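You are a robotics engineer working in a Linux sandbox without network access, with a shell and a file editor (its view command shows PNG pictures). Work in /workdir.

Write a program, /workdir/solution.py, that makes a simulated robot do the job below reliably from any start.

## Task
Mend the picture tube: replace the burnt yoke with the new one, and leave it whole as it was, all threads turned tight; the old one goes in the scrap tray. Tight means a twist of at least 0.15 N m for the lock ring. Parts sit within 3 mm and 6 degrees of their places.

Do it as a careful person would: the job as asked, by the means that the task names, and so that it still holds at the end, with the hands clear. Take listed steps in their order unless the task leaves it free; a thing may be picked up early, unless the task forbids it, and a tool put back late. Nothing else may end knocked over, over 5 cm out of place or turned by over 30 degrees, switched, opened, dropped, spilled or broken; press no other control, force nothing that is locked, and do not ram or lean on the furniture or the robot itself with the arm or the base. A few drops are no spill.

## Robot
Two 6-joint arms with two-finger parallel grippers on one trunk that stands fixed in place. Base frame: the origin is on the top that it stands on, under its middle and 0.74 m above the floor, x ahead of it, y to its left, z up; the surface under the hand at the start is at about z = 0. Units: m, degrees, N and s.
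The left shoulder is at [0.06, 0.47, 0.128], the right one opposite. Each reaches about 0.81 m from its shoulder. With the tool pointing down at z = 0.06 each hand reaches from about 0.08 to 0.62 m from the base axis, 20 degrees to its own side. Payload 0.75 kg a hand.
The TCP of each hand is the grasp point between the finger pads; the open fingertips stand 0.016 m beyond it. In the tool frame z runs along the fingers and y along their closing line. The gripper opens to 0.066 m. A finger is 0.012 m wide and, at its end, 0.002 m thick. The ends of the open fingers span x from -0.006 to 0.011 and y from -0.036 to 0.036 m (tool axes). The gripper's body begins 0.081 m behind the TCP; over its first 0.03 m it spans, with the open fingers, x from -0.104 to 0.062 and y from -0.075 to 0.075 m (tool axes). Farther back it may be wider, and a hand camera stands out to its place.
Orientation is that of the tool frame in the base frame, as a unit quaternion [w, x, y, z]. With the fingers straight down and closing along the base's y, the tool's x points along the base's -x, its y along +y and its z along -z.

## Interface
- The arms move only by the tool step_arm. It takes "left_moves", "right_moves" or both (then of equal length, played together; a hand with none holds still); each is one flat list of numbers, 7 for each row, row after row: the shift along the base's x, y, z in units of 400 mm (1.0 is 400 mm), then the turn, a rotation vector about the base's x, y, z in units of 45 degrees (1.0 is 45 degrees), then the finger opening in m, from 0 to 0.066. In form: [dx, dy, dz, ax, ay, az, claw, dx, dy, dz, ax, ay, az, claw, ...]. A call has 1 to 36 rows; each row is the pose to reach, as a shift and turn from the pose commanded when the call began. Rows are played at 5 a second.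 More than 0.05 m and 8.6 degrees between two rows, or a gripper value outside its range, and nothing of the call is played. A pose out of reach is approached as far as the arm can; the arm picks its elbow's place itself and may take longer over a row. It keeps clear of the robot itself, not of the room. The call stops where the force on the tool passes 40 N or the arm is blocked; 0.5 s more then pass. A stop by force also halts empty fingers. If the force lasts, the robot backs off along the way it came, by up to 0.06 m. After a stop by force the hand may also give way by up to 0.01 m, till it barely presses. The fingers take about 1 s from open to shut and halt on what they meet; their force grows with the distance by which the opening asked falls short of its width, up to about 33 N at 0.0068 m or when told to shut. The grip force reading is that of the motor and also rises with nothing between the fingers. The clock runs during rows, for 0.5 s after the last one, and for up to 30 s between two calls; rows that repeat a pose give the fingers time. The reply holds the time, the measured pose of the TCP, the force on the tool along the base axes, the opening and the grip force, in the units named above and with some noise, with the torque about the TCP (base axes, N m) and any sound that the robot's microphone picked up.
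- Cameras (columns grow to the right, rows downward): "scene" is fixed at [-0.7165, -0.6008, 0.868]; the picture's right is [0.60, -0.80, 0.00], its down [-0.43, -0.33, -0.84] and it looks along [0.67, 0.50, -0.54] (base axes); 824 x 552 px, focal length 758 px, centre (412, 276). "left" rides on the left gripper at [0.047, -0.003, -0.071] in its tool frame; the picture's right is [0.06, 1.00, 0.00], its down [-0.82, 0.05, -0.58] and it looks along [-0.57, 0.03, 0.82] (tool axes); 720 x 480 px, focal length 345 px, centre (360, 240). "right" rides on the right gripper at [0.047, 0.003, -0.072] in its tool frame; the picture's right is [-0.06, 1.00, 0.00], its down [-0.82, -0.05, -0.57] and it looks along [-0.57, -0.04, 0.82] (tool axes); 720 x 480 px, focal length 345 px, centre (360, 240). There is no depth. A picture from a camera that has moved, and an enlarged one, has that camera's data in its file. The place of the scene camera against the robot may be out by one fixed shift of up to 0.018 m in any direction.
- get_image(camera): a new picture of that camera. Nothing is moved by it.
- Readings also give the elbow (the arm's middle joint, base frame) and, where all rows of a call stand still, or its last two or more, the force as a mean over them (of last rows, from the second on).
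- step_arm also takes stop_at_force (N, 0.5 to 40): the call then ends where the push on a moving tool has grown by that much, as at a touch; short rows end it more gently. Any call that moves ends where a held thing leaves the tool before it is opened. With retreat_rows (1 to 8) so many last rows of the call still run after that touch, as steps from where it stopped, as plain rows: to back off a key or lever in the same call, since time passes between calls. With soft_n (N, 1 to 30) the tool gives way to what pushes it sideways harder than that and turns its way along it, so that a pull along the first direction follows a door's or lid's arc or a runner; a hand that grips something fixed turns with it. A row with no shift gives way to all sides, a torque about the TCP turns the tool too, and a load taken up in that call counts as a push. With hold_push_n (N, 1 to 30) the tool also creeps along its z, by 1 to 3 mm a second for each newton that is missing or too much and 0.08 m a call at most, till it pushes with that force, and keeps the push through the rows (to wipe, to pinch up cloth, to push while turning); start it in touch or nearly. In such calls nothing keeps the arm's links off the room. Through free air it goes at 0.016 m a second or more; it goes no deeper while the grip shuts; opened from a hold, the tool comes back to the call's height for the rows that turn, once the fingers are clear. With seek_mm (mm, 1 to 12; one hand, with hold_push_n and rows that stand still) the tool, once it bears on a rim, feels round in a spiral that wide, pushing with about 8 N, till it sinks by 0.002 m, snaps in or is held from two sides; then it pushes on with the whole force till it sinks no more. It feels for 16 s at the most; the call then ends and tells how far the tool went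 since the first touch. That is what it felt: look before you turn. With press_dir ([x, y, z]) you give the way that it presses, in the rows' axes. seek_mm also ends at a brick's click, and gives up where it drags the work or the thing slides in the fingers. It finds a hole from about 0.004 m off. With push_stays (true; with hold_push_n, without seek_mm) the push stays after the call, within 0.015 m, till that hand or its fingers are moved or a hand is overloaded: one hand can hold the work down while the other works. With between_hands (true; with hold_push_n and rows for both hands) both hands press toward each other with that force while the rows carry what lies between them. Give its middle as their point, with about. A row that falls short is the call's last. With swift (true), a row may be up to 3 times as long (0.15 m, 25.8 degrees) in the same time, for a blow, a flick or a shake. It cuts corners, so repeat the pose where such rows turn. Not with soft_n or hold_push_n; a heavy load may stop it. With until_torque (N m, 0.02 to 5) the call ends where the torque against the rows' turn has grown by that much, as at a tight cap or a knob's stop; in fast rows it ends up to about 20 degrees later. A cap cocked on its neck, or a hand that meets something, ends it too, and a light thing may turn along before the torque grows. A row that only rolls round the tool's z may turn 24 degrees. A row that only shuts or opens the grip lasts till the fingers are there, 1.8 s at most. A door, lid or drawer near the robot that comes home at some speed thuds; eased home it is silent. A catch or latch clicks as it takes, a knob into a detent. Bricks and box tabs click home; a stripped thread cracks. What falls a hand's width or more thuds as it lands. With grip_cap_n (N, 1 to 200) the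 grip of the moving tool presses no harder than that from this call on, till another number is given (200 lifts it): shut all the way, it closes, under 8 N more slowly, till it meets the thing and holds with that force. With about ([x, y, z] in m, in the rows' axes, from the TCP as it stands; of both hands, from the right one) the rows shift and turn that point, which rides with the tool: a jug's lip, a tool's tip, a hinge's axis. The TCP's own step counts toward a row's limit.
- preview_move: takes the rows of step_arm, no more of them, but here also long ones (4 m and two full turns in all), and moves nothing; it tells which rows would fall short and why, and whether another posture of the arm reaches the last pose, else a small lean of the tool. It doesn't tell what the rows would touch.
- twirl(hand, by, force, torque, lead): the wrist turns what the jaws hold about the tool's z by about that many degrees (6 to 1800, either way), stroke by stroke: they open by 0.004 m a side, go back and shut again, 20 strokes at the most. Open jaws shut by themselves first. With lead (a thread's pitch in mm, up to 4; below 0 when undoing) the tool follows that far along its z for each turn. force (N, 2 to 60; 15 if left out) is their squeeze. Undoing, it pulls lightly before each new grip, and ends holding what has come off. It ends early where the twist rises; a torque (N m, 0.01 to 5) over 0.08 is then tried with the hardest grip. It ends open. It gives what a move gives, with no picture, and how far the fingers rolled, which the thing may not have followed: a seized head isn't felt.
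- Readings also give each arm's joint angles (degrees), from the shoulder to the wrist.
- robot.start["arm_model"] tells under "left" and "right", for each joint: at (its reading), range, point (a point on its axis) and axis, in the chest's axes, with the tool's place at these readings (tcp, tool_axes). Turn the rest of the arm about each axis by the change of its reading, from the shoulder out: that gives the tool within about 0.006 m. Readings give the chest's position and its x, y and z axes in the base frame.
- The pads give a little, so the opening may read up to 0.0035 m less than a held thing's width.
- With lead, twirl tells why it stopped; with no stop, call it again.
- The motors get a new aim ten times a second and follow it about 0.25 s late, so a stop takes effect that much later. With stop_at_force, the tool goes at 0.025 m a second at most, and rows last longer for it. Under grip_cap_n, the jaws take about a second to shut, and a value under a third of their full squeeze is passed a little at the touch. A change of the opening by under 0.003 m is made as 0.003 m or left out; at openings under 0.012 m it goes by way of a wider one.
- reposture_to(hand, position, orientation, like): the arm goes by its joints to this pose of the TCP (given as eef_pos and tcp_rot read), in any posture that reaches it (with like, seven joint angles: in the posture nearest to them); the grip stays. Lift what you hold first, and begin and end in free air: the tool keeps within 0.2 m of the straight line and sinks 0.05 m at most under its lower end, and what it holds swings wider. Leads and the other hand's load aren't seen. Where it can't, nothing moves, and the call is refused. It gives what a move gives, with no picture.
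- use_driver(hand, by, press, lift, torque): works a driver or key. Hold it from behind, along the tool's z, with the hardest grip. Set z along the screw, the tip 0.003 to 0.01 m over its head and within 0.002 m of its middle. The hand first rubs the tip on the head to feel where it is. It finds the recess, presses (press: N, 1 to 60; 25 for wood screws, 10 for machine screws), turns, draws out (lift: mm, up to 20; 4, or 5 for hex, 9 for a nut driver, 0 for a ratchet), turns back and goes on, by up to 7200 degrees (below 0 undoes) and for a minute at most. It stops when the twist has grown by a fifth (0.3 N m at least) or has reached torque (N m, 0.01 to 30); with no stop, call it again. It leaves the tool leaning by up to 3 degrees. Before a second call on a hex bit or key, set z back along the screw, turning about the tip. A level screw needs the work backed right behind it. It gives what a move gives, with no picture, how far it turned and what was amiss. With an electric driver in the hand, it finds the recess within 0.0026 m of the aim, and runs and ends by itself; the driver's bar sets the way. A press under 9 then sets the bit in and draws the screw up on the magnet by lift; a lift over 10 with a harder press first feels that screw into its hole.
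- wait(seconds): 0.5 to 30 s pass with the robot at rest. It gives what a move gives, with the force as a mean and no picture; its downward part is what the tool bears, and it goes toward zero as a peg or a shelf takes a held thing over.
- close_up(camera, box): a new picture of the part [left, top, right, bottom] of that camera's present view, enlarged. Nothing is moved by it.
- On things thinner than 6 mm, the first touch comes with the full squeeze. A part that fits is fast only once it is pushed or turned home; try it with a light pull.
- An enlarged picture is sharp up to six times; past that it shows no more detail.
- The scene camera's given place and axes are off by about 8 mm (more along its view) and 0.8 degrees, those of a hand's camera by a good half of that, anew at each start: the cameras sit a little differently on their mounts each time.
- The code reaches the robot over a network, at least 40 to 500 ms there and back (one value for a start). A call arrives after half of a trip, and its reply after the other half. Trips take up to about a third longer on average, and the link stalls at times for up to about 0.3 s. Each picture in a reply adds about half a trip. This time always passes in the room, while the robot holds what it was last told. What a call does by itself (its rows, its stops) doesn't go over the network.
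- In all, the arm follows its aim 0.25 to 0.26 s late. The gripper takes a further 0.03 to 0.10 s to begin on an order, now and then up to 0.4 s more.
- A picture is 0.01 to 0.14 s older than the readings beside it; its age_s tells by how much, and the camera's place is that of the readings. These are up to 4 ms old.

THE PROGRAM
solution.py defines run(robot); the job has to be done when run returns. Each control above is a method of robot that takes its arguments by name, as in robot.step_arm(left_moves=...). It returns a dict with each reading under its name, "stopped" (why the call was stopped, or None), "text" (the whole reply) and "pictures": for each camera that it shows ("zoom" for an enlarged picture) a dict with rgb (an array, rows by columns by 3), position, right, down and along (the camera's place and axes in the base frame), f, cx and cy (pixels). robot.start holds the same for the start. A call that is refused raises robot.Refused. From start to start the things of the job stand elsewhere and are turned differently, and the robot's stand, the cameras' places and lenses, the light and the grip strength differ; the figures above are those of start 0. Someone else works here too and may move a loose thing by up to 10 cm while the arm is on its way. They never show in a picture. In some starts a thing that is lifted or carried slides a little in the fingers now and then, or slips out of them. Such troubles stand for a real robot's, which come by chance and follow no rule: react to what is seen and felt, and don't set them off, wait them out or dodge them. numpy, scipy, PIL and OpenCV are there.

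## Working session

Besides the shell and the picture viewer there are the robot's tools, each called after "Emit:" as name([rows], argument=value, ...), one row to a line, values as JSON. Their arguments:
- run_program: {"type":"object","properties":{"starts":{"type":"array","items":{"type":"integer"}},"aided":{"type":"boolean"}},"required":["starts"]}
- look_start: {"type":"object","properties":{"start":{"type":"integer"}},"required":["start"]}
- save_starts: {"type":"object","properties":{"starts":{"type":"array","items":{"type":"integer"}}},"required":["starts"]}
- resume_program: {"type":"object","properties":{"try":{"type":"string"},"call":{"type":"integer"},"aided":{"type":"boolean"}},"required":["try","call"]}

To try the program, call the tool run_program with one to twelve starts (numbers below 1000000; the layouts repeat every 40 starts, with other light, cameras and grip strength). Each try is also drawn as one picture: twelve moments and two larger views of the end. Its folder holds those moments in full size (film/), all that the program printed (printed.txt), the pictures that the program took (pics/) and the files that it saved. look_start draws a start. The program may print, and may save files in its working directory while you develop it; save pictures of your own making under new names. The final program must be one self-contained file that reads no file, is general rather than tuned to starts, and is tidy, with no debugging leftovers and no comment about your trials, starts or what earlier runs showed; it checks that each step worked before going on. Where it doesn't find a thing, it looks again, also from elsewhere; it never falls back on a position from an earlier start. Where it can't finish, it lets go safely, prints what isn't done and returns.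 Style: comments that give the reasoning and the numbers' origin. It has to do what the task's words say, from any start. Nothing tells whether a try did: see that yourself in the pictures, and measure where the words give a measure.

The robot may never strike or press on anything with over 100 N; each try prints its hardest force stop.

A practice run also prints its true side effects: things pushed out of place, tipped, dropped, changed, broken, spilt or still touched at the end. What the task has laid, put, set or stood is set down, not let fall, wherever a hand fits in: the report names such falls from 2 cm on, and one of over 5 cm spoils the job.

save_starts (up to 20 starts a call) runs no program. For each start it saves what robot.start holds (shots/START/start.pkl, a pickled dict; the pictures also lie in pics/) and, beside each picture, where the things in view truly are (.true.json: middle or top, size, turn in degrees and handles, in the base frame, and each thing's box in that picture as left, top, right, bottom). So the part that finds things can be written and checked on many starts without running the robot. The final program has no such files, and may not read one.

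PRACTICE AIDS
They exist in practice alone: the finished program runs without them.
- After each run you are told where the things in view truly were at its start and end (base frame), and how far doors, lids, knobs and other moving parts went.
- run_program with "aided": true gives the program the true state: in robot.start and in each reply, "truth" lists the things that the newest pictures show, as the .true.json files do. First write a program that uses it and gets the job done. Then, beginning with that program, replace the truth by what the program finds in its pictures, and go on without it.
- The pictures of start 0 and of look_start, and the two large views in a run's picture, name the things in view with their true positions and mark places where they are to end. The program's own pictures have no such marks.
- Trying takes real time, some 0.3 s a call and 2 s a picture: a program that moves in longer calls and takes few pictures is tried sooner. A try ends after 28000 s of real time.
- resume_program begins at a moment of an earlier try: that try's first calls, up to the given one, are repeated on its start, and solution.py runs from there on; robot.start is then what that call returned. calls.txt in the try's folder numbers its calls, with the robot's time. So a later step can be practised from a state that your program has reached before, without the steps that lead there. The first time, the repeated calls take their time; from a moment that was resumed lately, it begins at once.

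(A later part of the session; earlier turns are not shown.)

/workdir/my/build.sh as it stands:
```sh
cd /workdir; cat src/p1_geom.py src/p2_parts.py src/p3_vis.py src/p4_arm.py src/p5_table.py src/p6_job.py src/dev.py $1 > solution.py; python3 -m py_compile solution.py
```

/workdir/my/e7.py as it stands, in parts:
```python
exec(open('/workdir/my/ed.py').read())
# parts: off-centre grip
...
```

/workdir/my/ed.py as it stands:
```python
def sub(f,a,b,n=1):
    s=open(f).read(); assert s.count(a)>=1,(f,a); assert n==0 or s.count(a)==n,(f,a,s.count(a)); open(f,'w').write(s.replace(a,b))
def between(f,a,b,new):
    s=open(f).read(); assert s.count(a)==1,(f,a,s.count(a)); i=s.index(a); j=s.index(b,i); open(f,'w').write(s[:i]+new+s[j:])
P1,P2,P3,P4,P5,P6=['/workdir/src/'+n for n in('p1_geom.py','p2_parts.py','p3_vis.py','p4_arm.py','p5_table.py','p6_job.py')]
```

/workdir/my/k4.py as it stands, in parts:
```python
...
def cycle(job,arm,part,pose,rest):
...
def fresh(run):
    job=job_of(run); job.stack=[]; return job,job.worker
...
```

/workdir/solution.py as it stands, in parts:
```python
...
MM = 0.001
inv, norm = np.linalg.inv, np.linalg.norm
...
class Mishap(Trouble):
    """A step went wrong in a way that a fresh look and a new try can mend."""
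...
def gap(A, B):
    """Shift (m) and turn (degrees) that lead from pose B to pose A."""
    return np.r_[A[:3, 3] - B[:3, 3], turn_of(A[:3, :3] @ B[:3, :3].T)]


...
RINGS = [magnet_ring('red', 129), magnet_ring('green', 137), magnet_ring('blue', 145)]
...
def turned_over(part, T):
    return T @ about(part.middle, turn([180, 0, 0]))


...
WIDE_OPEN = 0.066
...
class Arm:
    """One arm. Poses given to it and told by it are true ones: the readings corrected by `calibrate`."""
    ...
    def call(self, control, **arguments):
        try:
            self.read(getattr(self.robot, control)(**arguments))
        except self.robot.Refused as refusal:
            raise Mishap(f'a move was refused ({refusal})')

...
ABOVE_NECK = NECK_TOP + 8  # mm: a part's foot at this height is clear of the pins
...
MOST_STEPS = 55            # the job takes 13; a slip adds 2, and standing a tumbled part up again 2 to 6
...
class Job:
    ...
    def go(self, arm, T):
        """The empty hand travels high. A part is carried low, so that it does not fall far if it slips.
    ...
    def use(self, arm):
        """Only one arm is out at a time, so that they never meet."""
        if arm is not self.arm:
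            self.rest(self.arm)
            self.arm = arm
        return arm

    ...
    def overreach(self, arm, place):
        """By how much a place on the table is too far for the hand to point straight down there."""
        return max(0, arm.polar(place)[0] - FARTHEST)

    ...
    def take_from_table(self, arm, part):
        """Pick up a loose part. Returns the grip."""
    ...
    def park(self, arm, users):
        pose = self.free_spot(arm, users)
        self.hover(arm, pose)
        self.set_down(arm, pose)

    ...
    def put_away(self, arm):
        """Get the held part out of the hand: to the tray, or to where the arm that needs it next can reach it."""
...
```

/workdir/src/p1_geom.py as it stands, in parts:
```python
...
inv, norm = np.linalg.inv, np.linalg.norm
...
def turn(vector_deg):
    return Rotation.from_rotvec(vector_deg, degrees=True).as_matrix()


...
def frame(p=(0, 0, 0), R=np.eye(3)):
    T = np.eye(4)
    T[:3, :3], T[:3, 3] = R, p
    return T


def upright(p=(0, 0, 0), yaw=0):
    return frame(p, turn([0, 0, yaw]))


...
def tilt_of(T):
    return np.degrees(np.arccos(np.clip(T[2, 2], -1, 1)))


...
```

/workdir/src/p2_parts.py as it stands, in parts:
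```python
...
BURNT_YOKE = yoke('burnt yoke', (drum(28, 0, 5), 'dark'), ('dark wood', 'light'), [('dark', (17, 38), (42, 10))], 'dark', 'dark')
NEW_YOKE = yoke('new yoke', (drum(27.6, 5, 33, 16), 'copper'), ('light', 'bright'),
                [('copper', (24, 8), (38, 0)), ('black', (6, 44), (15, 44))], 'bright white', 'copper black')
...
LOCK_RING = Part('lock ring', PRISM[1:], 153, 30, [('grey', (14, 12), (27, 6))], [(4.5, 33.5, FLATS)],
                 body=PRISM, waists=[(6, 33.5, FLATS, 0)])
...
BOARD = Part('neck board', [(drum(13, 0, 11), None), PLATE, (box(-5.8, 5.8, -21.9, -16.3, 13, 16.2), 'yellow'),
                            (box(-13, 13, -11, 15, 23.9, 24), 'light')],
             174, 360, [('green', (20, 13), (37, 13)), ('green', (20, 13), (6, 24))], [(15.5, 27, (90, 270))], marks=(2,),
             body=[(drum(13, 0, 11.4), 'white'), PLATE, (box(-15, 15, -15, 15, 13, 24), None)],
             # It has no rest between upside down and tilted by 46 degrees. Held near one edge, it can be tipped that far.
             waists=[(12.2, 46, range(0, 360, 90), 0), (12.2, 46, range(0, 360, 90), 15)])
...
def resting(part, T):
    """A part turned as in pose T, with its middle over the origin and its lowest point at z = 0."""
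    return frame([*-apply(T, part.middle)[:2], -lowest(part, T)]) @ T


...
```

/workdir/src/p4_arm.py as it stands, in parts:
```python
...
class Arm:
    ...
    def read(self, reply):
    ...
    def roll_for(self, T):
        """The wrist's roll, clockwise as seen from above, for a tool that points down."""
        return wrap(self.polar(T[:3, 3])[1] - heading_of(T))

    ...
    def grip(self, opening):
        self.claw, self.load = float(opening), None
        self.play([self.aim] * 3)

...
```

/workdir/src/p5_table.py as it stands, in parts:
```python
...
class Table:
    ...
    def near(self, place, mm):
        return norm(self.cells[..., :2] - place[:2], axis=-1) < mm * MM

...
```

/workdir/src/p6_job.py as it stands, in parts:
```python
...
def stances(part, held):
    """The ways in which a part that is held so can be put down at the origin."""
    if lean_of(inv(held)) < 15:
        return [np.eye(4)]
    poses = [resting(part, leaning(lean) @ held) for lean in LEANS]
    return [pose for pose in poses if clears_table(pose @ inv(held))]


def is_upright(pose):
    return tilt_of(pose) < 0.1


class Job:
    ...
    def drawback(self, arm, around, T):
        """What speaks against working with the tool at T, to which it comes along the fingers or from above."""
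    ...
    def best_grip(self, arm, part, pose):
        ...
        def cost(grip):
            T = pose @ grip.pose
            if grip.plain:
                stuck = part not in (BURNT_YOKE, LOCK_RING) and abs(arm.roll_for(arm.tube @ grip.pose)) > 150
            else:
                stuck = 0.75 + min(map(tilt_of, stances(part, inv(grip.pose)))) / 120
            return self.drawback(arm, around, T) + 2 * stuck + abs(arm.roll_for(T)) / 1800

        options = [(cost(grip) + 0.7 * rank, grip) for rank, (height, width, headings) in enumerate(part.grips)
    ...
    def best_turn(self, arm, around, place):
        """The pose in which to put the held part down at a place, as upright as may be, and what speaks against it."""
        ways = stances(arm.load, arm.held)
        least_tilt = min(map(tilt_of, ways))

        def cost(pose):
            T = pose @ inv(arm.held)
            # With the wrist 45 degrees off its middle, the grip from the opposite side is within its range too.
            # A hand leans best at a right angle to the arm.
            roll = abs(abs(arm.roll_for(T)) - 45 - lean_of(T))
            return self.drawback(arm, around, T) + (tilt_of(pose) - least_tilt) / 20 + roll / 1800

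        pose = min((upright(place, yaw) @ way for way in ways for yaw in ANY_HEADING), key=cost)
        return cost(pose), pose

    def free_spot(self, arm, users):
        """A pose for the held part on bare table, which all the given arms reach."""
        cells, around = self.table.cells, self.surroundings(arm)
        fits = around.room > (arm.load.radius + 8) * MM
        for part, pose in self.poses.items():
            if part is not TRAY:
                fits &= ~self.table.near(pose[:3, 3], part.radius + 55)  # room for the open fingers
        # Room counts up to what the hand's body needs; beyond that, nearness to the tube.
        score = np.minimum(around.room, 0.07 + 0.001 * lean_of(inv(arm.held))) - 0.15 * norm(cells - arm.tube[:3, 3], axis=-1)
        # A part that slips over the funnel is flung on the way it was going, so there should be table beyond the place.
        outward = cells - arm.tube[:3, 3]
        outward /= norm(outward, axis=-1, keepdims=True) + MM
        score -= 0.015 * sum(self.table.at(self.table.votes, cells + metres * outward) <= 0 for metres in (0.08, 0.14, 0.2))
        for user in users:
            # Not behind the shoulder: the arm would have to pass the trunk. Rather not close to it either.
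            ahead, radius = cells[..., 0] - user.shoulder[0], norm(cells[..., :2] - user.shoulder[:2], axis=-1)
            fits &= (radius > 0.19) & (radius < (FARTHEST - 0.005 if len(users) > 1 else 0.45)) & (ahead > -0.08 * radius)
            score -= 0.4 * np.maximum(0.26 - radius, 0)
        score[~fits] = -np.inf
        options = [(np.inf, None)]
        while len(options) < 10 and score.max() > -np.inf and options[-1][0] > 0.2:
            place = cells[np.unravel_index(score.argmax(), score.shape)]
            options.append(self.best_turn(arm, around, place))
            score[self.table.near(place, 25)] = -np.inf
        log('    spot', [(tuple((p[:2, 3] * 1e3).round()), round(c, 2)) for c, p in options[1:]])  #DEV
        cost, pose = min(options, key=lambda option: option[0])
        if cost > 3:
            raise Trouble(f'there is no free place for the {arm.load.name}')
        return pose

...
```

View /workdir/my/a.png

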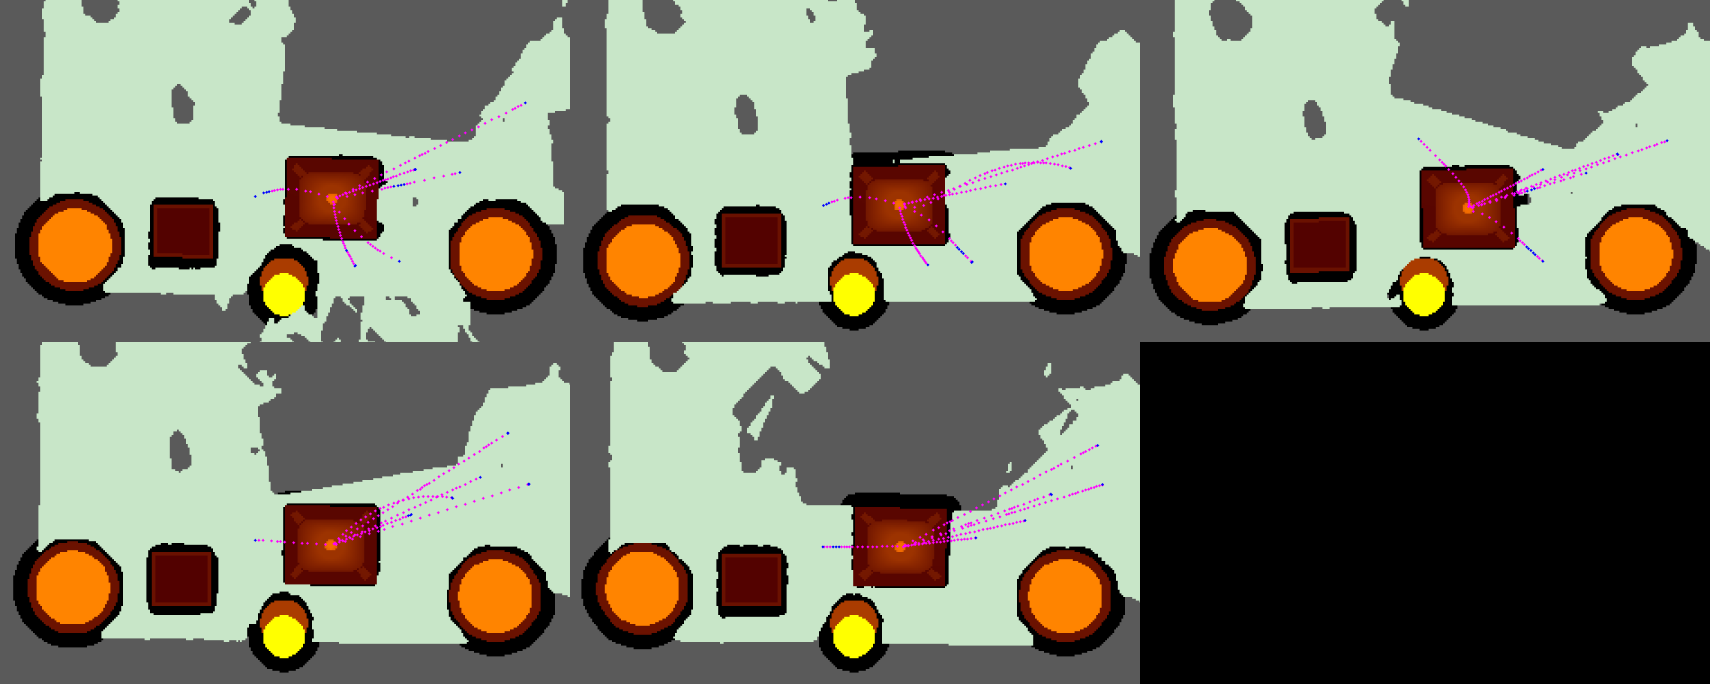

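```bash
cd /workdir; cat > my/e8.py <<'E'
exec(open('/workdir/my/ed.py').read())
sub(P6,'''def is_upright(pose):''','''def askew(pose):
    """What speaks against letting go of a part that is tilted so. From beyond 85 degrees it may fall on its head."""
    return tilt_of(pose) / 60 + (tilt_of(pose) > 85)


def is_upright(pose):''')
sub(P6,'''                stuck = part not in (BURNT_YOKE, LOCK_RING) and abs(arm.roll_for(arm.tube @ grip.pose)) > 150
            else:
                stuck = 0.75 + min(map(tilt_of, stances(part, inv(grip.pose)))) / 120
            return self.drawback(arm, around, T) + 2 * stuck + abs(arm.roll_for(T)) / 1800
''','''                detour = 2 * (part not in (BURNT_YOKE, LOCK_RING) and abs(arm.roll_for(arm.tube @ grip.pose)) > 150)
            else:
                detour = 1.5 + 1.5 * min(map(askew, stances(part, inv(grip.pose))))
            return self.drawback(arm, around, T) + detour + abs(arm.roll_for(T)) / 1800
''')
sub(P6,"least_tilt = min(map(tilt_of, ways))","least = min(map(askew, ways))")
sub(P6,"(tilt_of(pose) - least_tilt) / 20 + roll","2.5 * (askew(pose) - least) + roll")
sub(P6,"score[self.table.near(place, 25)] = -np.inf","score[self.table.near(place, 15 + 5 * len(options))] = -np.inf")
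sub(P6,"        if cost > 3:\n","        if cost > 7:\n")
sub(P6,"[(tuple((p[:2, 3] * 1e3).round()), round(c, 2)) for c, p in options[1:]]","['%.0f %.0f c%.2f' % (*p[:2, 3] * 1e3, c) for c, p in options[1:]]")
E
python3 my/e8.py; cat > my/k6.py <<'E'
exec(open('/workdir/my/k4.py').read().split("for run,part")[0])
def log(*a):
    if 'grip' in a[0]: print('   ',*a,end='')
for run,p in [('024_start3',(.25,-.28)),('024_start2',(.25,-.28)),('024_start7',(.03,-.25)),('024_start9',(.33,-.3)),('024_start22',(.2,.25))]:
  for part,tilt,yaw in [(BOARD,180,20),(NEW_YOKE,99,40)]:
    job,arm=fresh('runs/'+run); job.poses.pop(NEW_YOKE,None)
    print(run,part.name,p,tilt)
    pose=upright([*p,0],yaw)@resting(part,frame(R=turn([tilt,0,0])))
    rest={BOARD:lambda t:0 if t<25 else 46 if t<86 else 180,LOCK_RING:lambda t:0 if t<70 else 90 if t<110 else 180}.get(part,lambda t:0 if t<45 else 99 if t<140 else 180)
    cycle(job,arm,part,pose,rest)
E
python3 my/k6.py
```

```text
024_start3 neck board (0.25, -0.28) 180
        grip neck board cost 5.26 w 40 heading 110 LEAN 45 tilt 180  put tilt 80 lean -55 at [  33. -261.   21.] 3.7s
        grip neck board cost 1.58 w 40 heading -15 LEAN -12 tilt 46  put tilt 1 lean 35 at [ 252. -292.    0.] 0.5s
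        grip neck board cost 0.16 w 22 heading 180  plain
024_start3 new yoke (0.25, -0.28) 99
        grip new yoke cost 2.73 w 37 heading 130 LEAN -0 tilt 99  put tilt 57 lean -42 at [ 232. -342.   23.] 3.7s
        grip new yoke cost 1.96 w 37 heading 90 LEAN 45 tilt 99  put tilt 12 lean -42 at [  39. -264.    6.] 3.6s
        grip new yoke cost 0.04 w 38 heading 30  plain
024_start2 neck board (0.25, -0.28) 180
        grip neck board cost 6.49 w 40 heading 20 LEAN 12 tilt 180  put tilt 126 lean -42 at [ 290. -604.   26.] 1.0s
        grip neck board cost 3.52 w 40 heading -0 LEAN -42 tilt 180  put tilt 80 lean 58 at [ 313. -611.   21.] 3.4s
        grip neck board cost 1.58 w 40 heading 15 LEAN -0 tilt 46  put tilt 1 lean 45 at [ 292. -588.    0.] 2.4s
        grip neck board cost 0.02 w 22 heading -60  plain
024_start2 new yoke (0.25, -0.28) 99
        grip new yoke cost 3.17 w 37 heading 130 LEAN -0 tilt 99  put tilt 44 lean -55 at [ 295. -604.   19.] 1.0s
        grip new yoke cost 0.00 w 38 heading -30  plain
024_start7 neck board (0.03, -0.25) 180
        grip neck board cost 5.83 w 40 heading -160 LEAN 25 tilt 180  put tilt 100 lean -55 at [ 296. -600.   25.] 0.6s
        grip neck board cost 3.52 w 40 heading -0 LEAN -42 tilt 180  put tilt 80 lean 58 at [ 309. -593.   21.] 1.0s
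        grip neck board cost 1.57 w 40 heading -75 LEAN 0 tilt 46  put tilt 1 lean 45 at [ 240. -276.    0.] 0.5s
        grip neck board cost 0.12 w 22 heading 90  plain
024_start7 new yoke (0.03, -0.25) 99
        grip new yoke cost 2.57 w 37 heading 130 LEAN 12 tilt 99  put tilt 32 lean -55 at [ 296. -600.   15.] 0.6s
        grip new yoke cost 0.00 w 38 heading -30  plain
024_start9 neck board (0.33, -0.3) 180
        grip neck board cost 6.73 w 40 heading 20 LEAN 12 tilt 180  put tilt 126 lean -42 at [ 245. -356.   26.] 1.8s
        grip neck board cost 3.58 w 40 heading -60 LEAN -42 tilt 180  put tilt 80 lean 58 at [ 377. -601.   21.] 3.5s
        grip neck board cost 1.57 w 40 heading -75 LEAN 0 tilt 46  put tilt 1 lean 45 at [ 232. -324.    0.] 0.6s
        grip neck board cost 0.06 w 22 heading 60  plain
024_start9 new yoke (0.33, -0.3) 99
        grip new yoke cost 3.50 w 37 heading -50 LEAN 0 tilt 99  put tilt 41 lean 58 at [ 234. -300.   18.] 0.9s
        grip new yoke cost 0.07 w 38 heading 135  plain
024_start22 neck board (0.2, 0.25) 180
        grip neck board cost 3.55 w 40 heading -160 LEAN -42 tilt 180  put tilt 80 lean 58 at [211. 263.  21.] 0.6s
        grip neck board cost 1.55 w 40 heading -105 LEAN -12 tilt 46  put tilt 1 lean 35 at [152. 212.   0.] 0.5s
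        grip neck board cost 0.01 w 22 heading -60  plain
024_start22 new yoke (0.2, 0.25) 99
        grip new yoke cost 2.07 w 37 heading -50 LEAN -25 tilt 99  put tilt 16 lean 58 at [210. 258.   8.] 0.5s
        grip new yoke cost 0.01 w 38 heading -75  plain
```

```bash
cd /workdir; cat > src/x6.py <<'E'

# ---- drop cycles
import os
RNG=np.random.default_rng(int.from_bytes(os.urandom(4),'little')); DROP=[None]; MAX_CALLS=600; MAX_S=8000; MOST_STEPS=300
KEYS={(0.143,-0.3):'A',(0.046,-0.125):'A',(0.159,-0.234):'B',(0.145,-0.262):'B',(0.132,-0.274):'C',(0.138,-0.267):'C',(0.18,-0.288):'C',(0.175,-0.284):'B',(0.149,-0.305):'D',(0.227,0.232):'A',(0.273,0.251):'B',(0.257,0.324):'C'}
TYPES={'A':(6,[NEW_YOKE]),'B':(5,[BOARD]),'C':(3,[LOCK_RING,LOCK_RING,RINGS[2]]),'D':(0,[BURNT_YOKE,BURNT_YOKE,NEW_YOKE])}
X={}
def truth_of(part):
    name=part.name.replace(' ring',' magnet ring') if part in RINGS else part.name
    return next((t for t in SPY[0].truth or [] if t['name']==name and 'centre' in t),None)
_survey=Job.survey
def survey(self):
    t=truth_of(NEW_YOKE); k=min(KEYS,key=lambda k:norm(np.array(k)-t['centre'][:2])) if t else (0.143,-0.3)
    X['keep'],X['parts']=TYPES[KEYS[k]]; log('TYPE',KEYS[k]); X['last']=None; _survey(self)
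Job.survey=survey
_play=Arm.play
def play(self,aims,**o):
    if DROP[0] is None or not self.load: return _play(self,aims,**o)
    p=np.array([a[:2,3] for a in aims]); d=norm(p-self.tube[:2,3],axis=1)
    ok=[i for i in range(1,min(len(aims),33)) if DROP[0][0]<=d[i]<=DROP[0][1]] or [min(len(aims)//2,32)]
    k=int(RNG.choice(ok)); DROP[0]=None; aims=aims[:k+2]; part=self.load
    rows=[np.r_[gap(T,self.aim)/[0.4,0.4,0.4,45,45,45],0 if i<k-1 else WIDE_OPEN] for i,T in enumerate(aims)]
    log('!!! DROP',part.name,'dist %.0f'%(d[k]*1e3),'foot %.0f'%((aims[k]@self.held)[2,3]*1e3))
    self.call('step_arm',**{self.side+'_moves':np.ravel(rows).tolist()}); self.aim=self.tcp if self.stopped else aims[-1]; self.claw=WIDE_OPEN; self.load=None
    X['fresh']=True
    raise Mishap('dropped')
Arm.play=play
Job.parts_done=lambda self: min(X['keep'],len(self.stack))
Job.undone=lambda self: ['x'] if X.get('parts') else []
_step=Job.step
def step1(self):
    if self.lost or self.arm.load or len(self.stack)>X['keep']: return _step(self)
    part=X['last'] or X['parts'][RNG.integers(len(X['parts']))]; X['last']=self.part=part
    if part is LOCK_RING and X.pop('fresh',0):
        t=truth_of(part)
        if t and abs(t['tilt']-90)>20 and (t['tilt']>90)!=(tilt_of(self.poses[part])>90):
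            self.poses[part]=turned_over(part,self.poses[part]); log('!!! turned by truth')
    arm=min(self.arms,key=lambda arm:(self.overreach(arm,self.poses[part][:3,3]),arm is not self.worker))
    log('=== on',part.name,arm.side)
    grip=self.take_from_table(self.use(arm),part)
    if not grip.plain: return self.put_away(arm)
    if part is LOCK_RING and truth_of(part) and truth_of(part)['tilt']>90:
        log('!!! still upside down'); arm.held=turned_over(part,arm.held); return self.put_away(arm)
    log('!!! RECOVERED',part.name); self.failures=[]
    if RNG.random()<.3 and len(set(X['parts']))>1: X['last']=None; return self.put_away(arm)
    if arm is not self.worker:
        if part is BURNT_YOKE: DROP[0]=(0,9)
        return self.park(arm,self.arms)
    yaw=next((y for y in range(0,360,30) if abs(arm.roll_for(arm.tube@upright(yaw=y)@inv(arm.held)))<155),0)
    T=arm.tube@upright([0,0,(ABOVE_NECK+8)*MM],yaw)@inv(arm.held)
    if RNG.random()<.5: DROP[0]=(.075,.14); return self.go(arm,T)
    self.go(arm,T); DROP[0]=(.06,.125); self.park(arm,self.arms if part is BURNT_YOKE else [arm])
def step(self):
    try: step1(self)
    except Mishap: raise
    except Trouble as e:
        log('!!! TROUBLE',e)
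        if self.arm.load: raise
        X['parts']=[p for p in X['parts'] if p is not self.part] or ([NEW_YOKE] if self.part is not NEW_YOKE else []); X['last']=None; self.lost=False
Job.step=step
E
cp -r src my/src_026; bash my/build.sh src/x6.py; python3 my/names.py solution.py; grep -m1 "new yoke" runs/025_start{0,1,3,4,5,6,7,8,11,15,22,36}/log.txt | cut -c1-150
```

```text
unused local straight way
unused local search_lying tilts
unused local travel at
unused local search_table room
unused local note name
unused globals ['_']
unused methods [] unused attrs {'__init__'}
runs/025_start0/log.txt:[0] PLAN {('new yoke', 'on'), ('neck board', 'off'), ('lock ring', 'on')}
runs/025_start1/log.txt:[48]   * survey new yoke [  49.  -126.    -0.3] 109.3  | last truth [0.046, -0.125] 0.0 114.0 0
runs/025_start3/log.txt:[47]   * survey new yoke [ 170.3 -239.    -0.3] -57.7  | last truth [0.159, -0.234] 0.0 -56.0 0
runs/025_start4/log.txt:[49]   * survey new yoke [ 145.3 -256.8   -0.3] -44.5  | last truth [0.145, -0.262] 0.0 113.0 0
runs/025_start5/log.txt:[0] PLAN {('new yoke', 'on'), ('lock ring', 'off'), ('burnt yoke', 'off')}
runs/025_start6/log.txt:[0] PLAN {('lock ring', 'on'), ('new yoke', 'on'), ('red ring', 'on')}
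runs/025_start7/log.txt:[50]   * survey new yoke [ 173.2 -283.6   -0.1] -120.4  | last truth [0.18, -0.288] 0.0 -119.0 0
runs/025_start8/log.txt:[0] PLAN {('new yoke', 'on'), ('lock ring', 'off'), ('green ring', 'off')}
runs/025_start11/log.txt:[0] PLAN {('lock ring', 'off'), ('new yoke', 'on'), ('green ring', 'off')}
runs/025_start15/log.txt:[50]   * survey new yoke [225.4 232.8  -0.2] -46.5  | last truth [0.227, 0.232] 0.0 -47.0 0
runs/025_start22/log.txt:[0] PLAN {('new yoke', 'on'), ('lock ring', 'off'), ('blue ring', 'on')}
runs/025_start36/log.txt:[50]   * survey new yoke [268.7 317.9   0.3] 120.3  | last truth [0.257, 0.324] 0.0 144.0 0
```

Emit:
run_program(starts=[0,1,3,4,5,6,7,8,11,15,22,36], aided=true)

```text
start 0: the program ran to its end; ended at 1682 s after 600 calls; force stops 0; side effects: none; picture: runs/026_start0/film.png
truly, at the start (base frame, m): new yoke middle [0.143, -0.3, 0.022], turned 108.0 degrees; red magnet ring middle [0.17, -0.1, 0.133], turned -90.0 degrees; green magnet ring middle [0.17, -0.1, 0.141], turned -90.0 degrees; blue magnet ring middle [0.17, -0.1, 0.149], turned -90.0 degrees; lock ring middle [0.17, -0.1, 0.159], turned -90.0 degrees; neck board middle [0.17, -0.1, 0.186], turned -90.0 degrees; burnt yoke middle [0.17, -0.1, 0.107], turned -90.0 degrees; scrap top [0.09, 0.23, 0.004], turned -90.0 degrees; leaflet middle [0.423, -0.032, 0.133], turned -105.0 degrees; green peg middle [0.37, 0.24, 0.008], turned -169.0 degrees; wire reel middle [0.585, 0.42, 0.015], turned -86.0 degrees
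truly, at the end (base frame, m): new yoke middle [0.305, -0.339, 0.025], turned -125.0 degrees; red magnet ring middle [0.17, -0.1, 0.133], turned -90.0 degrees; green magnet ring middle [0.17, -0.1, 0.141], turned -90.0 degrees; blue magnet ring middle [0.17, -0.1, 0.149], turned -90.0 degrees; lock ring middle [0.17, -0.1, 0.159], turned -90.0 degrees; neck board middle [0.17, -0.1, 0.186], turned -90.0 degrees; burnt yoke middle [0.17, -0.1, 0.107], turned -90.0 degrees; scrap top [0.09, 0.23, 0.004], turned -90.0 degrees; leaflet middle [0.423, -0.032, 0.133], turned -105.0 degrees; green peg middle [0.37, 0.24, 0.008], turned -169.0 degrees; wire reel middle [0.585, 0.42, 0.015], turned -86.0 degrees; scrap tray middle [0.09, 0.23, 0.015], turned -90.0 degrees
Trying again: dropped.
Trying again: the left arm did not get through.
Trying again: the left arm did not get through.
Trying again: the left arm did not get through.
HALT

start 1: the program ran to its end; ended at 1564 s after 600 calls; force stops 0; side effects: none; picture: runs/026_start1/film.png
truly, at the start (base frame, m): new yoke middle [0.046, -0.125, 0.022], turned 114.0 degrees; red magnet ring middle [0.17, -0.1, 0.133], turned -90.0 degrees; green magnet ring middle [0.17, -0.1, 0.141], turned -90.0 degrees; blue magnet ring middle [0.17, -0.1, 0.149], turned -90.0 degrees; lock ring middle [0.17, -0.1, 0.159], turned -90.0 degrees; neck board middle [0.17, -0.1, 0.186], turned -90.0 degrees; burnt yoke middle [0.17, -0.1, 0.107], turned -90.0 degrees; scrap top [0.09, 0.23, 0.004], turned -90.0 degrees; leaflet middle [0.468, -0.013, 0.133], turned -97.0 degrees; green peg middle [0.37, 0.24, 0.008], turned -169.0 degrees; wire reel middle [0.585, 0.42, 0.015], turned -86.0 degrees
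truly, at the end (base frame, m): new yoke middle [0.251, -0.49, 0.025], turned -160.0 degrees; red magnet ring middle [0.17, -0.1, 0.133], turned -90.0 degrees; green magnet ring middle [0.17, -0.1, 0.141], turned -90.0 degrees; blue magnet ring middle [0.17, -0.1, 0.149], turned -90.0 degrees; lock ring middle [0.17, -0.1, 0.159], turned -90.0 degrees; neck board middle [0.17, -0.1, 0.186], turned -90.0 degrees; burnt yoke middle [0.17, -0.1, 0.107], turned -90.0 degrees; scrap top [0.09, 0.23, 0.004], turned -90.0 degrees; parts carton middle [0.585, -0.5, 0.03], turned -88.0 degrees; green peg middle [0.37, 0.24, 0.008], turned -169.0 degrees; wire reel middle [0.585, 0.42, 0.015], turned -86.0 degrees
Trying again: dropped.
Trying again: dropped.
Trying again: the left arm did not get through.
Trying again: the left arm did not get through.
Trying again: the left arm did not get through.
HALT

start 3: the program ran to its end; ended at 1420 s after 600 calls; force stops 0; side effects: none; picture: runs/026_start3/film.png
truly, at the start (base frame, m): new yoke middle [0.159, -0.234, 0.022], turned -56.0 degrees; red magnet ring middle [0.17, -0.1, 0.133], turned -90.0 degrees; green magnet ring middle [0.17, -0.1, 0.141], turned -90.0 degrees; blue magnet ring middle [0.17, -0.1, 0.149], turned -90.0 degrees; lock ring middle [0.17, -0.1, 0.159], turned -90.0 degrees; neck board middle [0.17, -0.1, 0.186], turned -90.0 degrees; burnt yoke middle [0.17, -0.1, 0.107], turned -90.0 degrees; scrap top [0.09, 0.23, 0.004], turned -90.0 degrees; leaflet middle [0.419, -0.2, 0.133], turned -95.0 degrees; green peg middle [0.37, 0.24, 0.008], turned -169.0 degrees; wire reel middle [0.585, 0.42, 0.015], turned -86.0 degrees
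truly, at the end (base frame, m): new yoke middle [0.156, -0.236, 0.022], turned -55.0 degrees; red magnet ring middle [0.17, -0.1, 0.133], turned -90.0 degrees; green magnet ring middle [0.17, -0.1, 0.141], turned -90.0 degrees; blue magnet ring middle [0.17, -0.1, 0.149], turned -90.0 degrees; lock ring middle [0.17, -0.1, 0.159], turned -90.0 degrees; neck board middle [0.251, -0.274, 0.012], turned -164.0 degrees; burnt yoke middle [0.17, -0.1, 0.107], turned -90.0 degrees; scrap top [0.09, 0.23, 0.004], turned -90.0 degrees; leaflet middle [0.462, -0.205, 0.133], turned -89.0 degrees; wire reel middle [0.585, 0.42, 0.015], turned -86.0 degrees
Trying again: dropped.
Trying again: the neck board is not where it was.
Trying again: the neck board is not where it was.
Trying again: the neck board is not where it was.
Trying again: the neck board is not where it was.
Trying again: the neck board is not where it was.
Trying again: the neck board is not where it was.
Trying again: the neck board is not where it was.
Trying again: the neck board is not where it was.
Trying again: the neck board is not where it was.
Trying again: the neck board is not where it was.
Trying again: dropped.
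Trying again: dropped.
HALT

start 4: the program ran to its end; ended at 1366 s after 600 calls; force stops 0; side effects: none; picture: runs/026_start4/film.png
truly, at the start (base frame, m): new yoke middle [0.145, -0.262, 0.022], turned 113.0 degrees; red magnet ring middle [0.17, -0.1, 0.133], turned -90.0 degrees; green magnet ring middle [0.17, -0.1, 0.141], turned -90.0 degrees; blue magnet ring middle [0.17, -0.1, 0.149], turned -90.0 degrees; lock ring middle [0.17, -0.1, 0.159], turned -90.0 degrees; neck board middle [0.17, -0.1, 0.186], turned -90.0 degrees; burnt yoke middle [0.17, -0.1, 0.107], turned -90.0 degrees; scrap top [0.09, 0.23, 0.004], turned -90.0 degrees; leaflet middle [0.438, -0.148, 0.133], turned -110.0 degrees; green peg middle [0.37, 0.24, 0.008], turned -169.0 degrees; wire reel middle [0.585, 0.42, 0.015], turned -86.0 degrees
truly, at the end (base frame, m): new yoke middle [0.145, -0.267, 0.022], turned 111.0 degrees; red magnet ring middle [0.17, -0.1, 0.133], turned -90.0 degrees; green magnet ring middle [0.17, -0.1, 0.141], turned -90.0 degrees; blue magnet ring middle [0.17, -0.1, 0.149], turned -90.0 degrees; lock ring middle [0.17, -0.1, 0.159], turned -90.0 degrees; neck board middle [0.283, -0.386, 0.012], turned -139.0 degrees; burnt yoke middle [0.17, -0.1, 0.107], turned -90.0 degrees; scrap top [0.09, 0.23, 0.004], turned -90.0 degrees; leaflet middle [0.454, -0.13, 0.133], turned -110.0 degrees; green peg middle [0.37, 0.24, 0.008], turned -169.0 degrees; wire reel middle [0.585, 0.42, 0.015], turned -86.0 degrees
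Trying again: dropped.
Trying again: dropped.
Trying again: dropped.
Trying again: dropped.
Trying again: dropped.
Trying again: dropped.
Trying again: dropped.
HALT

start 5: the program ran to its end; ended at 1435 s after 600 calls; force stops 0; side effects: pt lock on the floor; picture: runs/026_start5/film.png
truly, at the start (base frame, m): new yoke middle [0.132, -0.274, 0.022], turned 35.0 degrees; red magnet ring middle [0.17, -0.1, 0.133], turned -90.0 degrees; green magnet ring middle [0.17, -0.1, 0.141], turned -90.0 degrees; blue magnet ring middle [0.17, -0.1, 0.149], turned -90.0 degrees; lock ring middle [0.17, -0.1, 0.159], turned -90.0 degrees; neck board middle [0.17, -0.1, 0.186], turned -90.0 degrees; burnt yoke middle [0.17, -0.1, 0.107], turned -90.0 degrees; scrap top [0.09, 0.23, 0.004], turned -90.0 degrees; leaflet middle [0.412, -0.183, 0.133], turned -81.0 degrees; green peg middle [0.37, 0.24, 0.008], turned -169.0 degrees; wire reel middle [0.585, 0.42, 0.015], turned -86.0 degrees
truly, at the end (base frame, m): new yoke middle [0.132, -0.274, 0.022], turned 35.0 degrees; red magnet ring middle [0.17, -0.1, 0.133], turned -90.0 degrees; green magnet ring middle [0.17, -0.1, 0.141], turned -90.0 degrees; lock ring middle [0.139, -0.893, -0.734], turned -161.0 degrees; neck board middle [0.255, -0.293, 0.012], turned 46.0 degrees; burnt yoke middle [0.17, -0.1, 0.107], turned -90.0 degrees; scrap top [0.09, 0.23, 0.004], turned -90.0 degrees; green peg middle [0.37, 0.24, 0.008], turned -169.0 degrees; wire reel middle [0.585, 0.42, 0.015], turned -86.0 degrees
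Trying again: the blue ring slipped out of the fingers.
Trying again: dropped.
Trying again: dropped.
Trying again: dropped.
Trying again: the lock ring is not where it was.
HALT

start 6: the program ran to its end; ended at 1258 s after 600 calls; force stops 0; side effects: none; picture: runs/026_start6/film.png
truly, at the start (base frame, m): new yoke middle [0.138, -0.267, 0.022], turned -99.0 degrees; red magnet ring middle [0.17, -0.1, 0.133], turned -90.0 degrees; green magnet ring middle [0.17, -0.1, 0.141], turned -90.0 degrees; blue magnet ring middle [0.17, -0.1, 0.149], turned -90.0 degrees; lock ring middle [0.17, -0.1, 0.159], turned -90.0 degrees; neck board middle [0.17, -0.1, 0.186], turned -90.0 degrees; burnt yoke middle [0.17, -0.1, 0.107], turned -90.0 degrees; scrap top [0.09, 0.23, 0.004], turned -90.0 degrees; leaflet middle [0.384, -0.158, 0.133], turned -95.0 degrees; green peg middle [0.37, 0.24, 0.008], turned -169.0 degrees; wire reel middle [0.585, 0.42, 0.015], turned -86.0 degrees; scrap tray middle [0.09, 0.23, 0.015], turned -90.0 degrees
truly, at the end (base frame, m): new yoke middle [0.138, -0.268, 0.022], turned -97.0 degrees; red magnet ring middle [0.169, -0.1, 0.133], turned -90.0 degrees; green magnet ring middle [0.169, -0.1, 0.141], turned -90.0 degrees; blue magnet ring middle [0.28, -0.45, 0.004], turned 104.0 degrees; lock ring middle [0.272, -0.446, 0.014], turned 82.0 degrees; neck board middle [0.219, -0.279, 0.012], turned 14.0 degrees; burnt yoke middle [0.17, -0.1, 0.107], turned -90.0 degrees; scrap top [0.09, 0.23, 0.004], turned -90.0 degrees; leaflet middle [0.384, -0.158, 0.133], turned -95.0 degrees; green peg middle [0.37, 0.24, 0.008], turned -169.0 degrees; wire reel middle [0.585, 0.42, 0.015], turned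 -86.0 degrees
Trying again: dropped.
Trying again: the lock ring is not where it was.
Trying again: dropped.
Trying again: dropped.
Trying again: dropped.
HALT

start 7: the program ran to its end; ended at 1226 s after 600 calls; force stops 0; side effects: none; picture: runs/026_start7/film.png
truly, at the start (base frame, m): new yoke middle [0.18, -0.288, 0.022], turned -119.0 degrees; red magnet ring middle [0.17, -0.1, 0.133], turned -90.0 degrees; green magnet ring middle [0.17, -0.1, 0.141], turned -90.0 degrees; blue magnet ring middle [0.17, -0.1, 0.149], turned -90.0 degrees; lock ring middle [0.17, -0.1, 0.159], turned -90.0 degrees; neck board middle [0.17, -0.1, 0.186], turned -90.0 degrees; burnt yoke middle [0.17, -0.1, 0.107], turned -90.0 degrees; scrap top [0.09, 0.23, 0.004], turned -90.0 degrees; leaflet middle [0.459, -0.164, 0.133], turned -108.0 degrees; green peg middle [0.37, 0.24, 0.008], turned -169.0 degrees; wire reel middle [0.585, 0.42, 0.015], turned -86.0 degrees
truly, at the end (base frame, m): 
Trying again: dropped.
Trying again: the lock ring does not stay put.
Trying again: dropped.
Trying again: dropped.
Trying again: dropped.
HALT

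start 8: the program ran to its end; ended at 1547 s after 600 calls; force stops 0; side effects: pt board is still touched; picture: runs/026_start8/film.png
truly, at the start (base frame, m): new yoke middle [0.175, -0.284, 0.022], turned -18.0 degrees; red magnet ring middle [0.17, -0.1, 0.133], turned -90.0 degrees; green magnet ring middle [0.17, -0.1, 0.141], turned -90.0 degrees; blue magnet ring middle [0.17, -0.1, 0.149], turned -90.0 degrees; lock ring middle [0.17, -0.1, 0.159], turned -90.0 degrees; neck board middle [0.17, -0.1, 0.186], turned -90.0 degrees; burnt yoke middle [0.17, -0.1, 0.107], turned -90.0 degrees; scrap top [0.09, 0.23, 0.004], turned -90.0 degrees; leaflet middle [0.415, -0.037, 0.133], turned -86.0 degrees; green peg middle [0.37, 0.24, 0.008], turned -169.0 degrees; wire reel middle [0.585, 0.42, 0.015], turned -86.0 degrees
truly, at the end (base frame, m): new yoke middle [0.17, -0.292, 0.022], turned -18.0 degrees; red magnet ring middle [0.17, -0.1, 0.133], turned -90.0 degrees; green magnet ring middle [0.17, -0.1, 0.141], turned -90.0 degrees; blue magnet ring middle [0.17, -0.1, 0.149], turned -90.0 degrees; lock ring middle [0.17, -0.1, 0.159], turned -90.0 degrees; neck board middle [0.301, -0.375, 0.041], turned -71.0 degrees; burnt yoke middle [0.17, -0.1, 0.107], turned -90.0 degrees; scrap top [0.09, 0.23, 0.004], turned -90.0 degrees; parts carton middle [0.585, -0.5, 0.03], turned -88.0 degrees; leaflet middle [0.415, -0.037, 0.133], turned -86.0 degrees; tape roll middle [0.585, -0.65, 0.009], turned -92.0 degrees; green peg middle [0.37, 0.24, 0.008], turned -169.0 degrees; wire reel middle [0.585, 0.42, 0.015], turned -86.0 degrees
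Trying again: dropped.
Trying again: dropped.
Trying again: dropped.
Trying again: dropped.
Trying again: dropped.
Trying again: dropped.
Trying again: dropped.
HALT

start 11: the program ran to its end; ended at 1508 s after 600 calls; force stops 0; side effects: pt yoke old was dropped, not set down; picture: runs/026_start11/film.png
truly, at the start (base frame, m): new yoke middle [0.149, -0.305, 0.022], turned 13.0 degrees; red magnet ring middle [0.17, -0.1, 0.133], turned -90.0 degrees; green magnet ring middle [0.17, -0.1, 0.141], turned -90.0 degrees; blue magnet ring middle [0.17, -0.1, 0.149], turned -90.0 degrees; lock ring middle [0.17, -0.1, 0.159], turned -90.0 degrees; neck board middle [0.17, -0.1, 0.186], turned -90.0 degrees; burnt yoke middle [0.17, -0.1, 0.107], turned -90.0 degrees; scrap top [0.09, 0.23, 0.004], turned -90.0 degrees; leaflet middle [0.479, -0.196, 0.133], turned -87.0 degrees; green peg middle [0.37, 0.24, 0.008], turned -169.0 degrees; wire reel middle [0.585, 0.42, 0.015], turned -86.0 degrees
truly, at the end (base frame, m): new yoke middle [0.149, -0.305, 0.022], turned 13.0 degrees; red magnet ring middle [0.317, -0.217, 0.004], turned -44.0 degrees; green magnet ring middle [0.046, -0.26, 0.004], turned -149.0 degrees; blue magnet ring middle [0.321, -0.443, 0.004], turned 121.0 degrees; lock ring middle [0.313, -0.356, 0.006], turned 87.0 degrees; neck board middle [0.245, -0.279, 0.012], turned -90.0 degrees; burnt yoke middle [0.175, 0.267, 0.024], turned 26.0 degrees; scrap top [0.087, 0.23, 0.004], turned -89.0 degrees; scrap tray middle [0.087, 0.23, 0.015], turned -89.0 degrees; green peg middle [0.37, 0.24, 0.008], turned -169.0 degrees; leaflet middle [0.479, -0.196, 0.133], turned -87.0 degrees; parts carton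 middle [0.585, -0.5, 0.03], turned -88.0 degrees
Trying again: dropped.
HALT

start 15: the program ran to its end; ended at 1846 s after 600 calls; force stops 3, the hardest at 49 N; side effects: pt yoke on the floor; picture: runs/026_start15/film.png
truly, at the start (base frame, m): new yoke middle [0.227, 0.232, 0.022], turned -47.0 degrees; red magnet ring middle [0.13, 0.0, 0.133], turned 90.0 degrees; green magnet ring middle [0.13, 0.0, 0.141], turned 90.0 degrees; blue magnet ring middle [0.13, 0.0, 0.149], turned 90.0 degrees; lock ring middle [0.13, 0.0, 0.159], turned 90.0 degrees; neck board middle [0.13, 0.0, 0.186], turned 90.0 degrees; burnt yoke middle [0.13, 0.0, 0.107], turned 90.0 degrees; scrap top [0.21, -0.33, 0.004], turned 90.0 degrees; scrap tray middle [0.21, -0.33, 0.015], turned 90.0 degrees
truly, at the end (base frame, m): new yoke middle [1.296, -0.329, -0.715], turned 21.0 degrees; red magnet ring middle [0.13, 0.0, 0.133], turned 90.0 degrees; green magnet ring middle [0.13, 0.0, 0.141], turned 90.0 degrees; blue magnet ring middle [0.13, 0.0, 0.149], turned 90.0 degrees; lock ring middle [0.13, 0.0, 0.159], turned 90.0 degrees; neck board middle [0.13, 0.0, 0.186], turned 90.0 degrees; burnt yoke middle [0.13, 0.0, 0.107], turned 90.0 degrees; scrap top [0.21, -0.33, 0.004], turned 90.0 degrees; scrap tray middle [0.21, -0.33, 0.015], turned 90.0 degrees
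Trying again: dropped.
Trying again: the right arm did not get through.
Trying again: the right arm did not get through.
Trying again: the right arm did not get through.
Trying again: the right arm was stopped (stopped in row 6 (right hand): the force on the tool passed its limit at 40 N (the readings are from after the stop); the commanded pose is now the measured one).
Trying again: the right arm was stopped (stopped in row 11 (right hand): the arm was blocked (hand on something outside); the commanded pose is now the measured one).
Trying again: the right arm was stopped (stopped in row 8 (right hand): the arm was blocked (hand on something outside); the commanded pose is now the measured one).
Trying again: the right arm was stopped (stopped in row 4 (right hand): the force on the tool passed its limit at 49 N (the readings are from after the stop); the commanded pose is now the measured one).
Trying again: the right arm was stopped (stopped in row 12 (right hand): the arm was blocked (hand on something outside); the commanded pose is now the measured one).
Trying again: the right arm was stopped (stopped in row 7 (right hand): the force on the tool passed its limit at 40 N (the readings are from after the stop); the commanded pose is now the measured one).
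Trying again: the new yoke is not where it was.
HALT

start 22: the program ran to its end; ended at 1502 s after 600 calls; force stops 0; side effects: none; picture: runs/026_start22/film.png
truly, at the start (base frame, m): new yoke middle [0.273, 0.251, 0.022], turned -129.0 degrees; red magnet ring middle [0.13, 0.0, 0.133], turned 90.0 degrees; green magnet ring middle [0.13, 0.0, 0.141], turned 90.0 degrees; blue magnet ring middle [0.13, 0.0, 0.149], turned 90.0 degrees; lock ring middle [0.13, 0.0, 0.159], turned 90.0 degrees; neck board middle [0.13, 0.0, 0.186], turned 90.0 degrees; burnt yoke middle [0.13, 0.0, 0.107], turned 90.0 degrees; scrap top [0.21, -0.33, 0.004], turned 90.0 degrees; scrap tray middle [0.21, -0.33, 0.015], turned 90.0 degrees
truly, at the end (base frame, m): new yoke middle [0.273, 0.251, 0.022], turned -129.0 degrees; red magnet ring middle [0.13, 0.0, 0.133], turned 90.0 degrees; green magnet ring middle [0.13, 0.0, 0.141], turned 90.0 degrees; blue magnet ring middle [0.13, 0.0, 0.149], turned 90.0 degrees; lock ring middle [0.13, 0.0, 0.159], turned 90.0 degrees; neck board middle [0.13, 0.182, 0.012], turned 120.0 degrees; burnt yoke middle [0.13, 0.0, 0.107], turned 90.0 degrees; scrap top [0.21, -0.33, 0.004], turned 90.0 degrees; leaflet middle [-0.174, 0.076, 0.133], turned 94.0 degrees; scrap tray middle [0.21, -0.33, 0.015], turned 90.0 degrees
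Trying again: dropped.
Trying again: dropped.
Trying again: dropped.
Trying again: the left arm did not get through.
Trying again: the left arm did not get through.
Trying again: the left arm did not get through.
Trying again: the left arm did not get through.
Trying again: dropped.
HALT

start 36: the program ran to its end; ended at 1352 s after 600 calls; force stops 2, the hardest at 46 N; side effects: none; picture: runs/026_start36/film.png
truly, at the start (base frame, m): new yoke middle [0.257, 0.324, 0.022], turned 144.0 degrees; red magnet ring middle [0.13, 0.0, 0.133], turned 90.0 degrees; green magnet ring middle [0.13, 0.0, 0.141], turned 90.0 degrees; blue magnet ring middle [0.13, 0.0, 0.149], turned 90.0 degrees; lock ring middle [0.13, 0.0, 0.159], turned 90.0 degrees; neck board middle [0.13, 0.0, 0.186], turned 90.0 degrees; burnt yoke middle [0.13, 0.0, 0.107], turned 90.0 degrees; scrap top [0.21, -0.33, 0.004], turned 90.0 degrees; scrap tray middle [0.21, -0.33, 0.015], turned 90.0 degrees
truly, at the end (base frame, m): new yoke middle [0.257, 0.324, 0.022], turned 144.0 degrees; red magnet ring middle [0.13, 0.0, 0.133], turned 90.0 degrees; green magnet ring middle [0.13, 0.0, 0.141], turned 90.0 degrees; blue magnet ring middle [0.186, 0.255, 0.004], turned 165.0 degrees; lock ring middle [0.165, 0.192, 0.006], turned 84.0 degrees; neck board middle [0.114, 0.196, 0.012], turned 49.0 degrees; burnt yoke middle [0.13, 0.0, 0.107], turned 90.0 degrees; scrap top [0.21, -0.33, 0.004], turned 90.0 degrees; scrap tray middle [0.21, -0.33, 0.015], turned 90.0 degrees
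Trying again: dropped.
Trying again: dropped.
Trying again: dropped.
Trying again: dropped.
Trying again: dropped.
Trying again: dropped.
Trying again: the left arm was stopped (stopped in row 16 (left hand): the force on the tool passed its limit at 46 N (the readings are from after the stop); the commanded pose is now the measured one).
Trying again: the left arm was stopped (stopped in row 12 (left hand): the arm was blocked (hand on something outside); the commanded pose is now the measured one).
Trying again: the left arm was stopped (stopped in row 13 (left hand): the force on the tool passed its limit at 46 N (the readings are from after the stop); the commanded pose is now the measured one).
HALT
```

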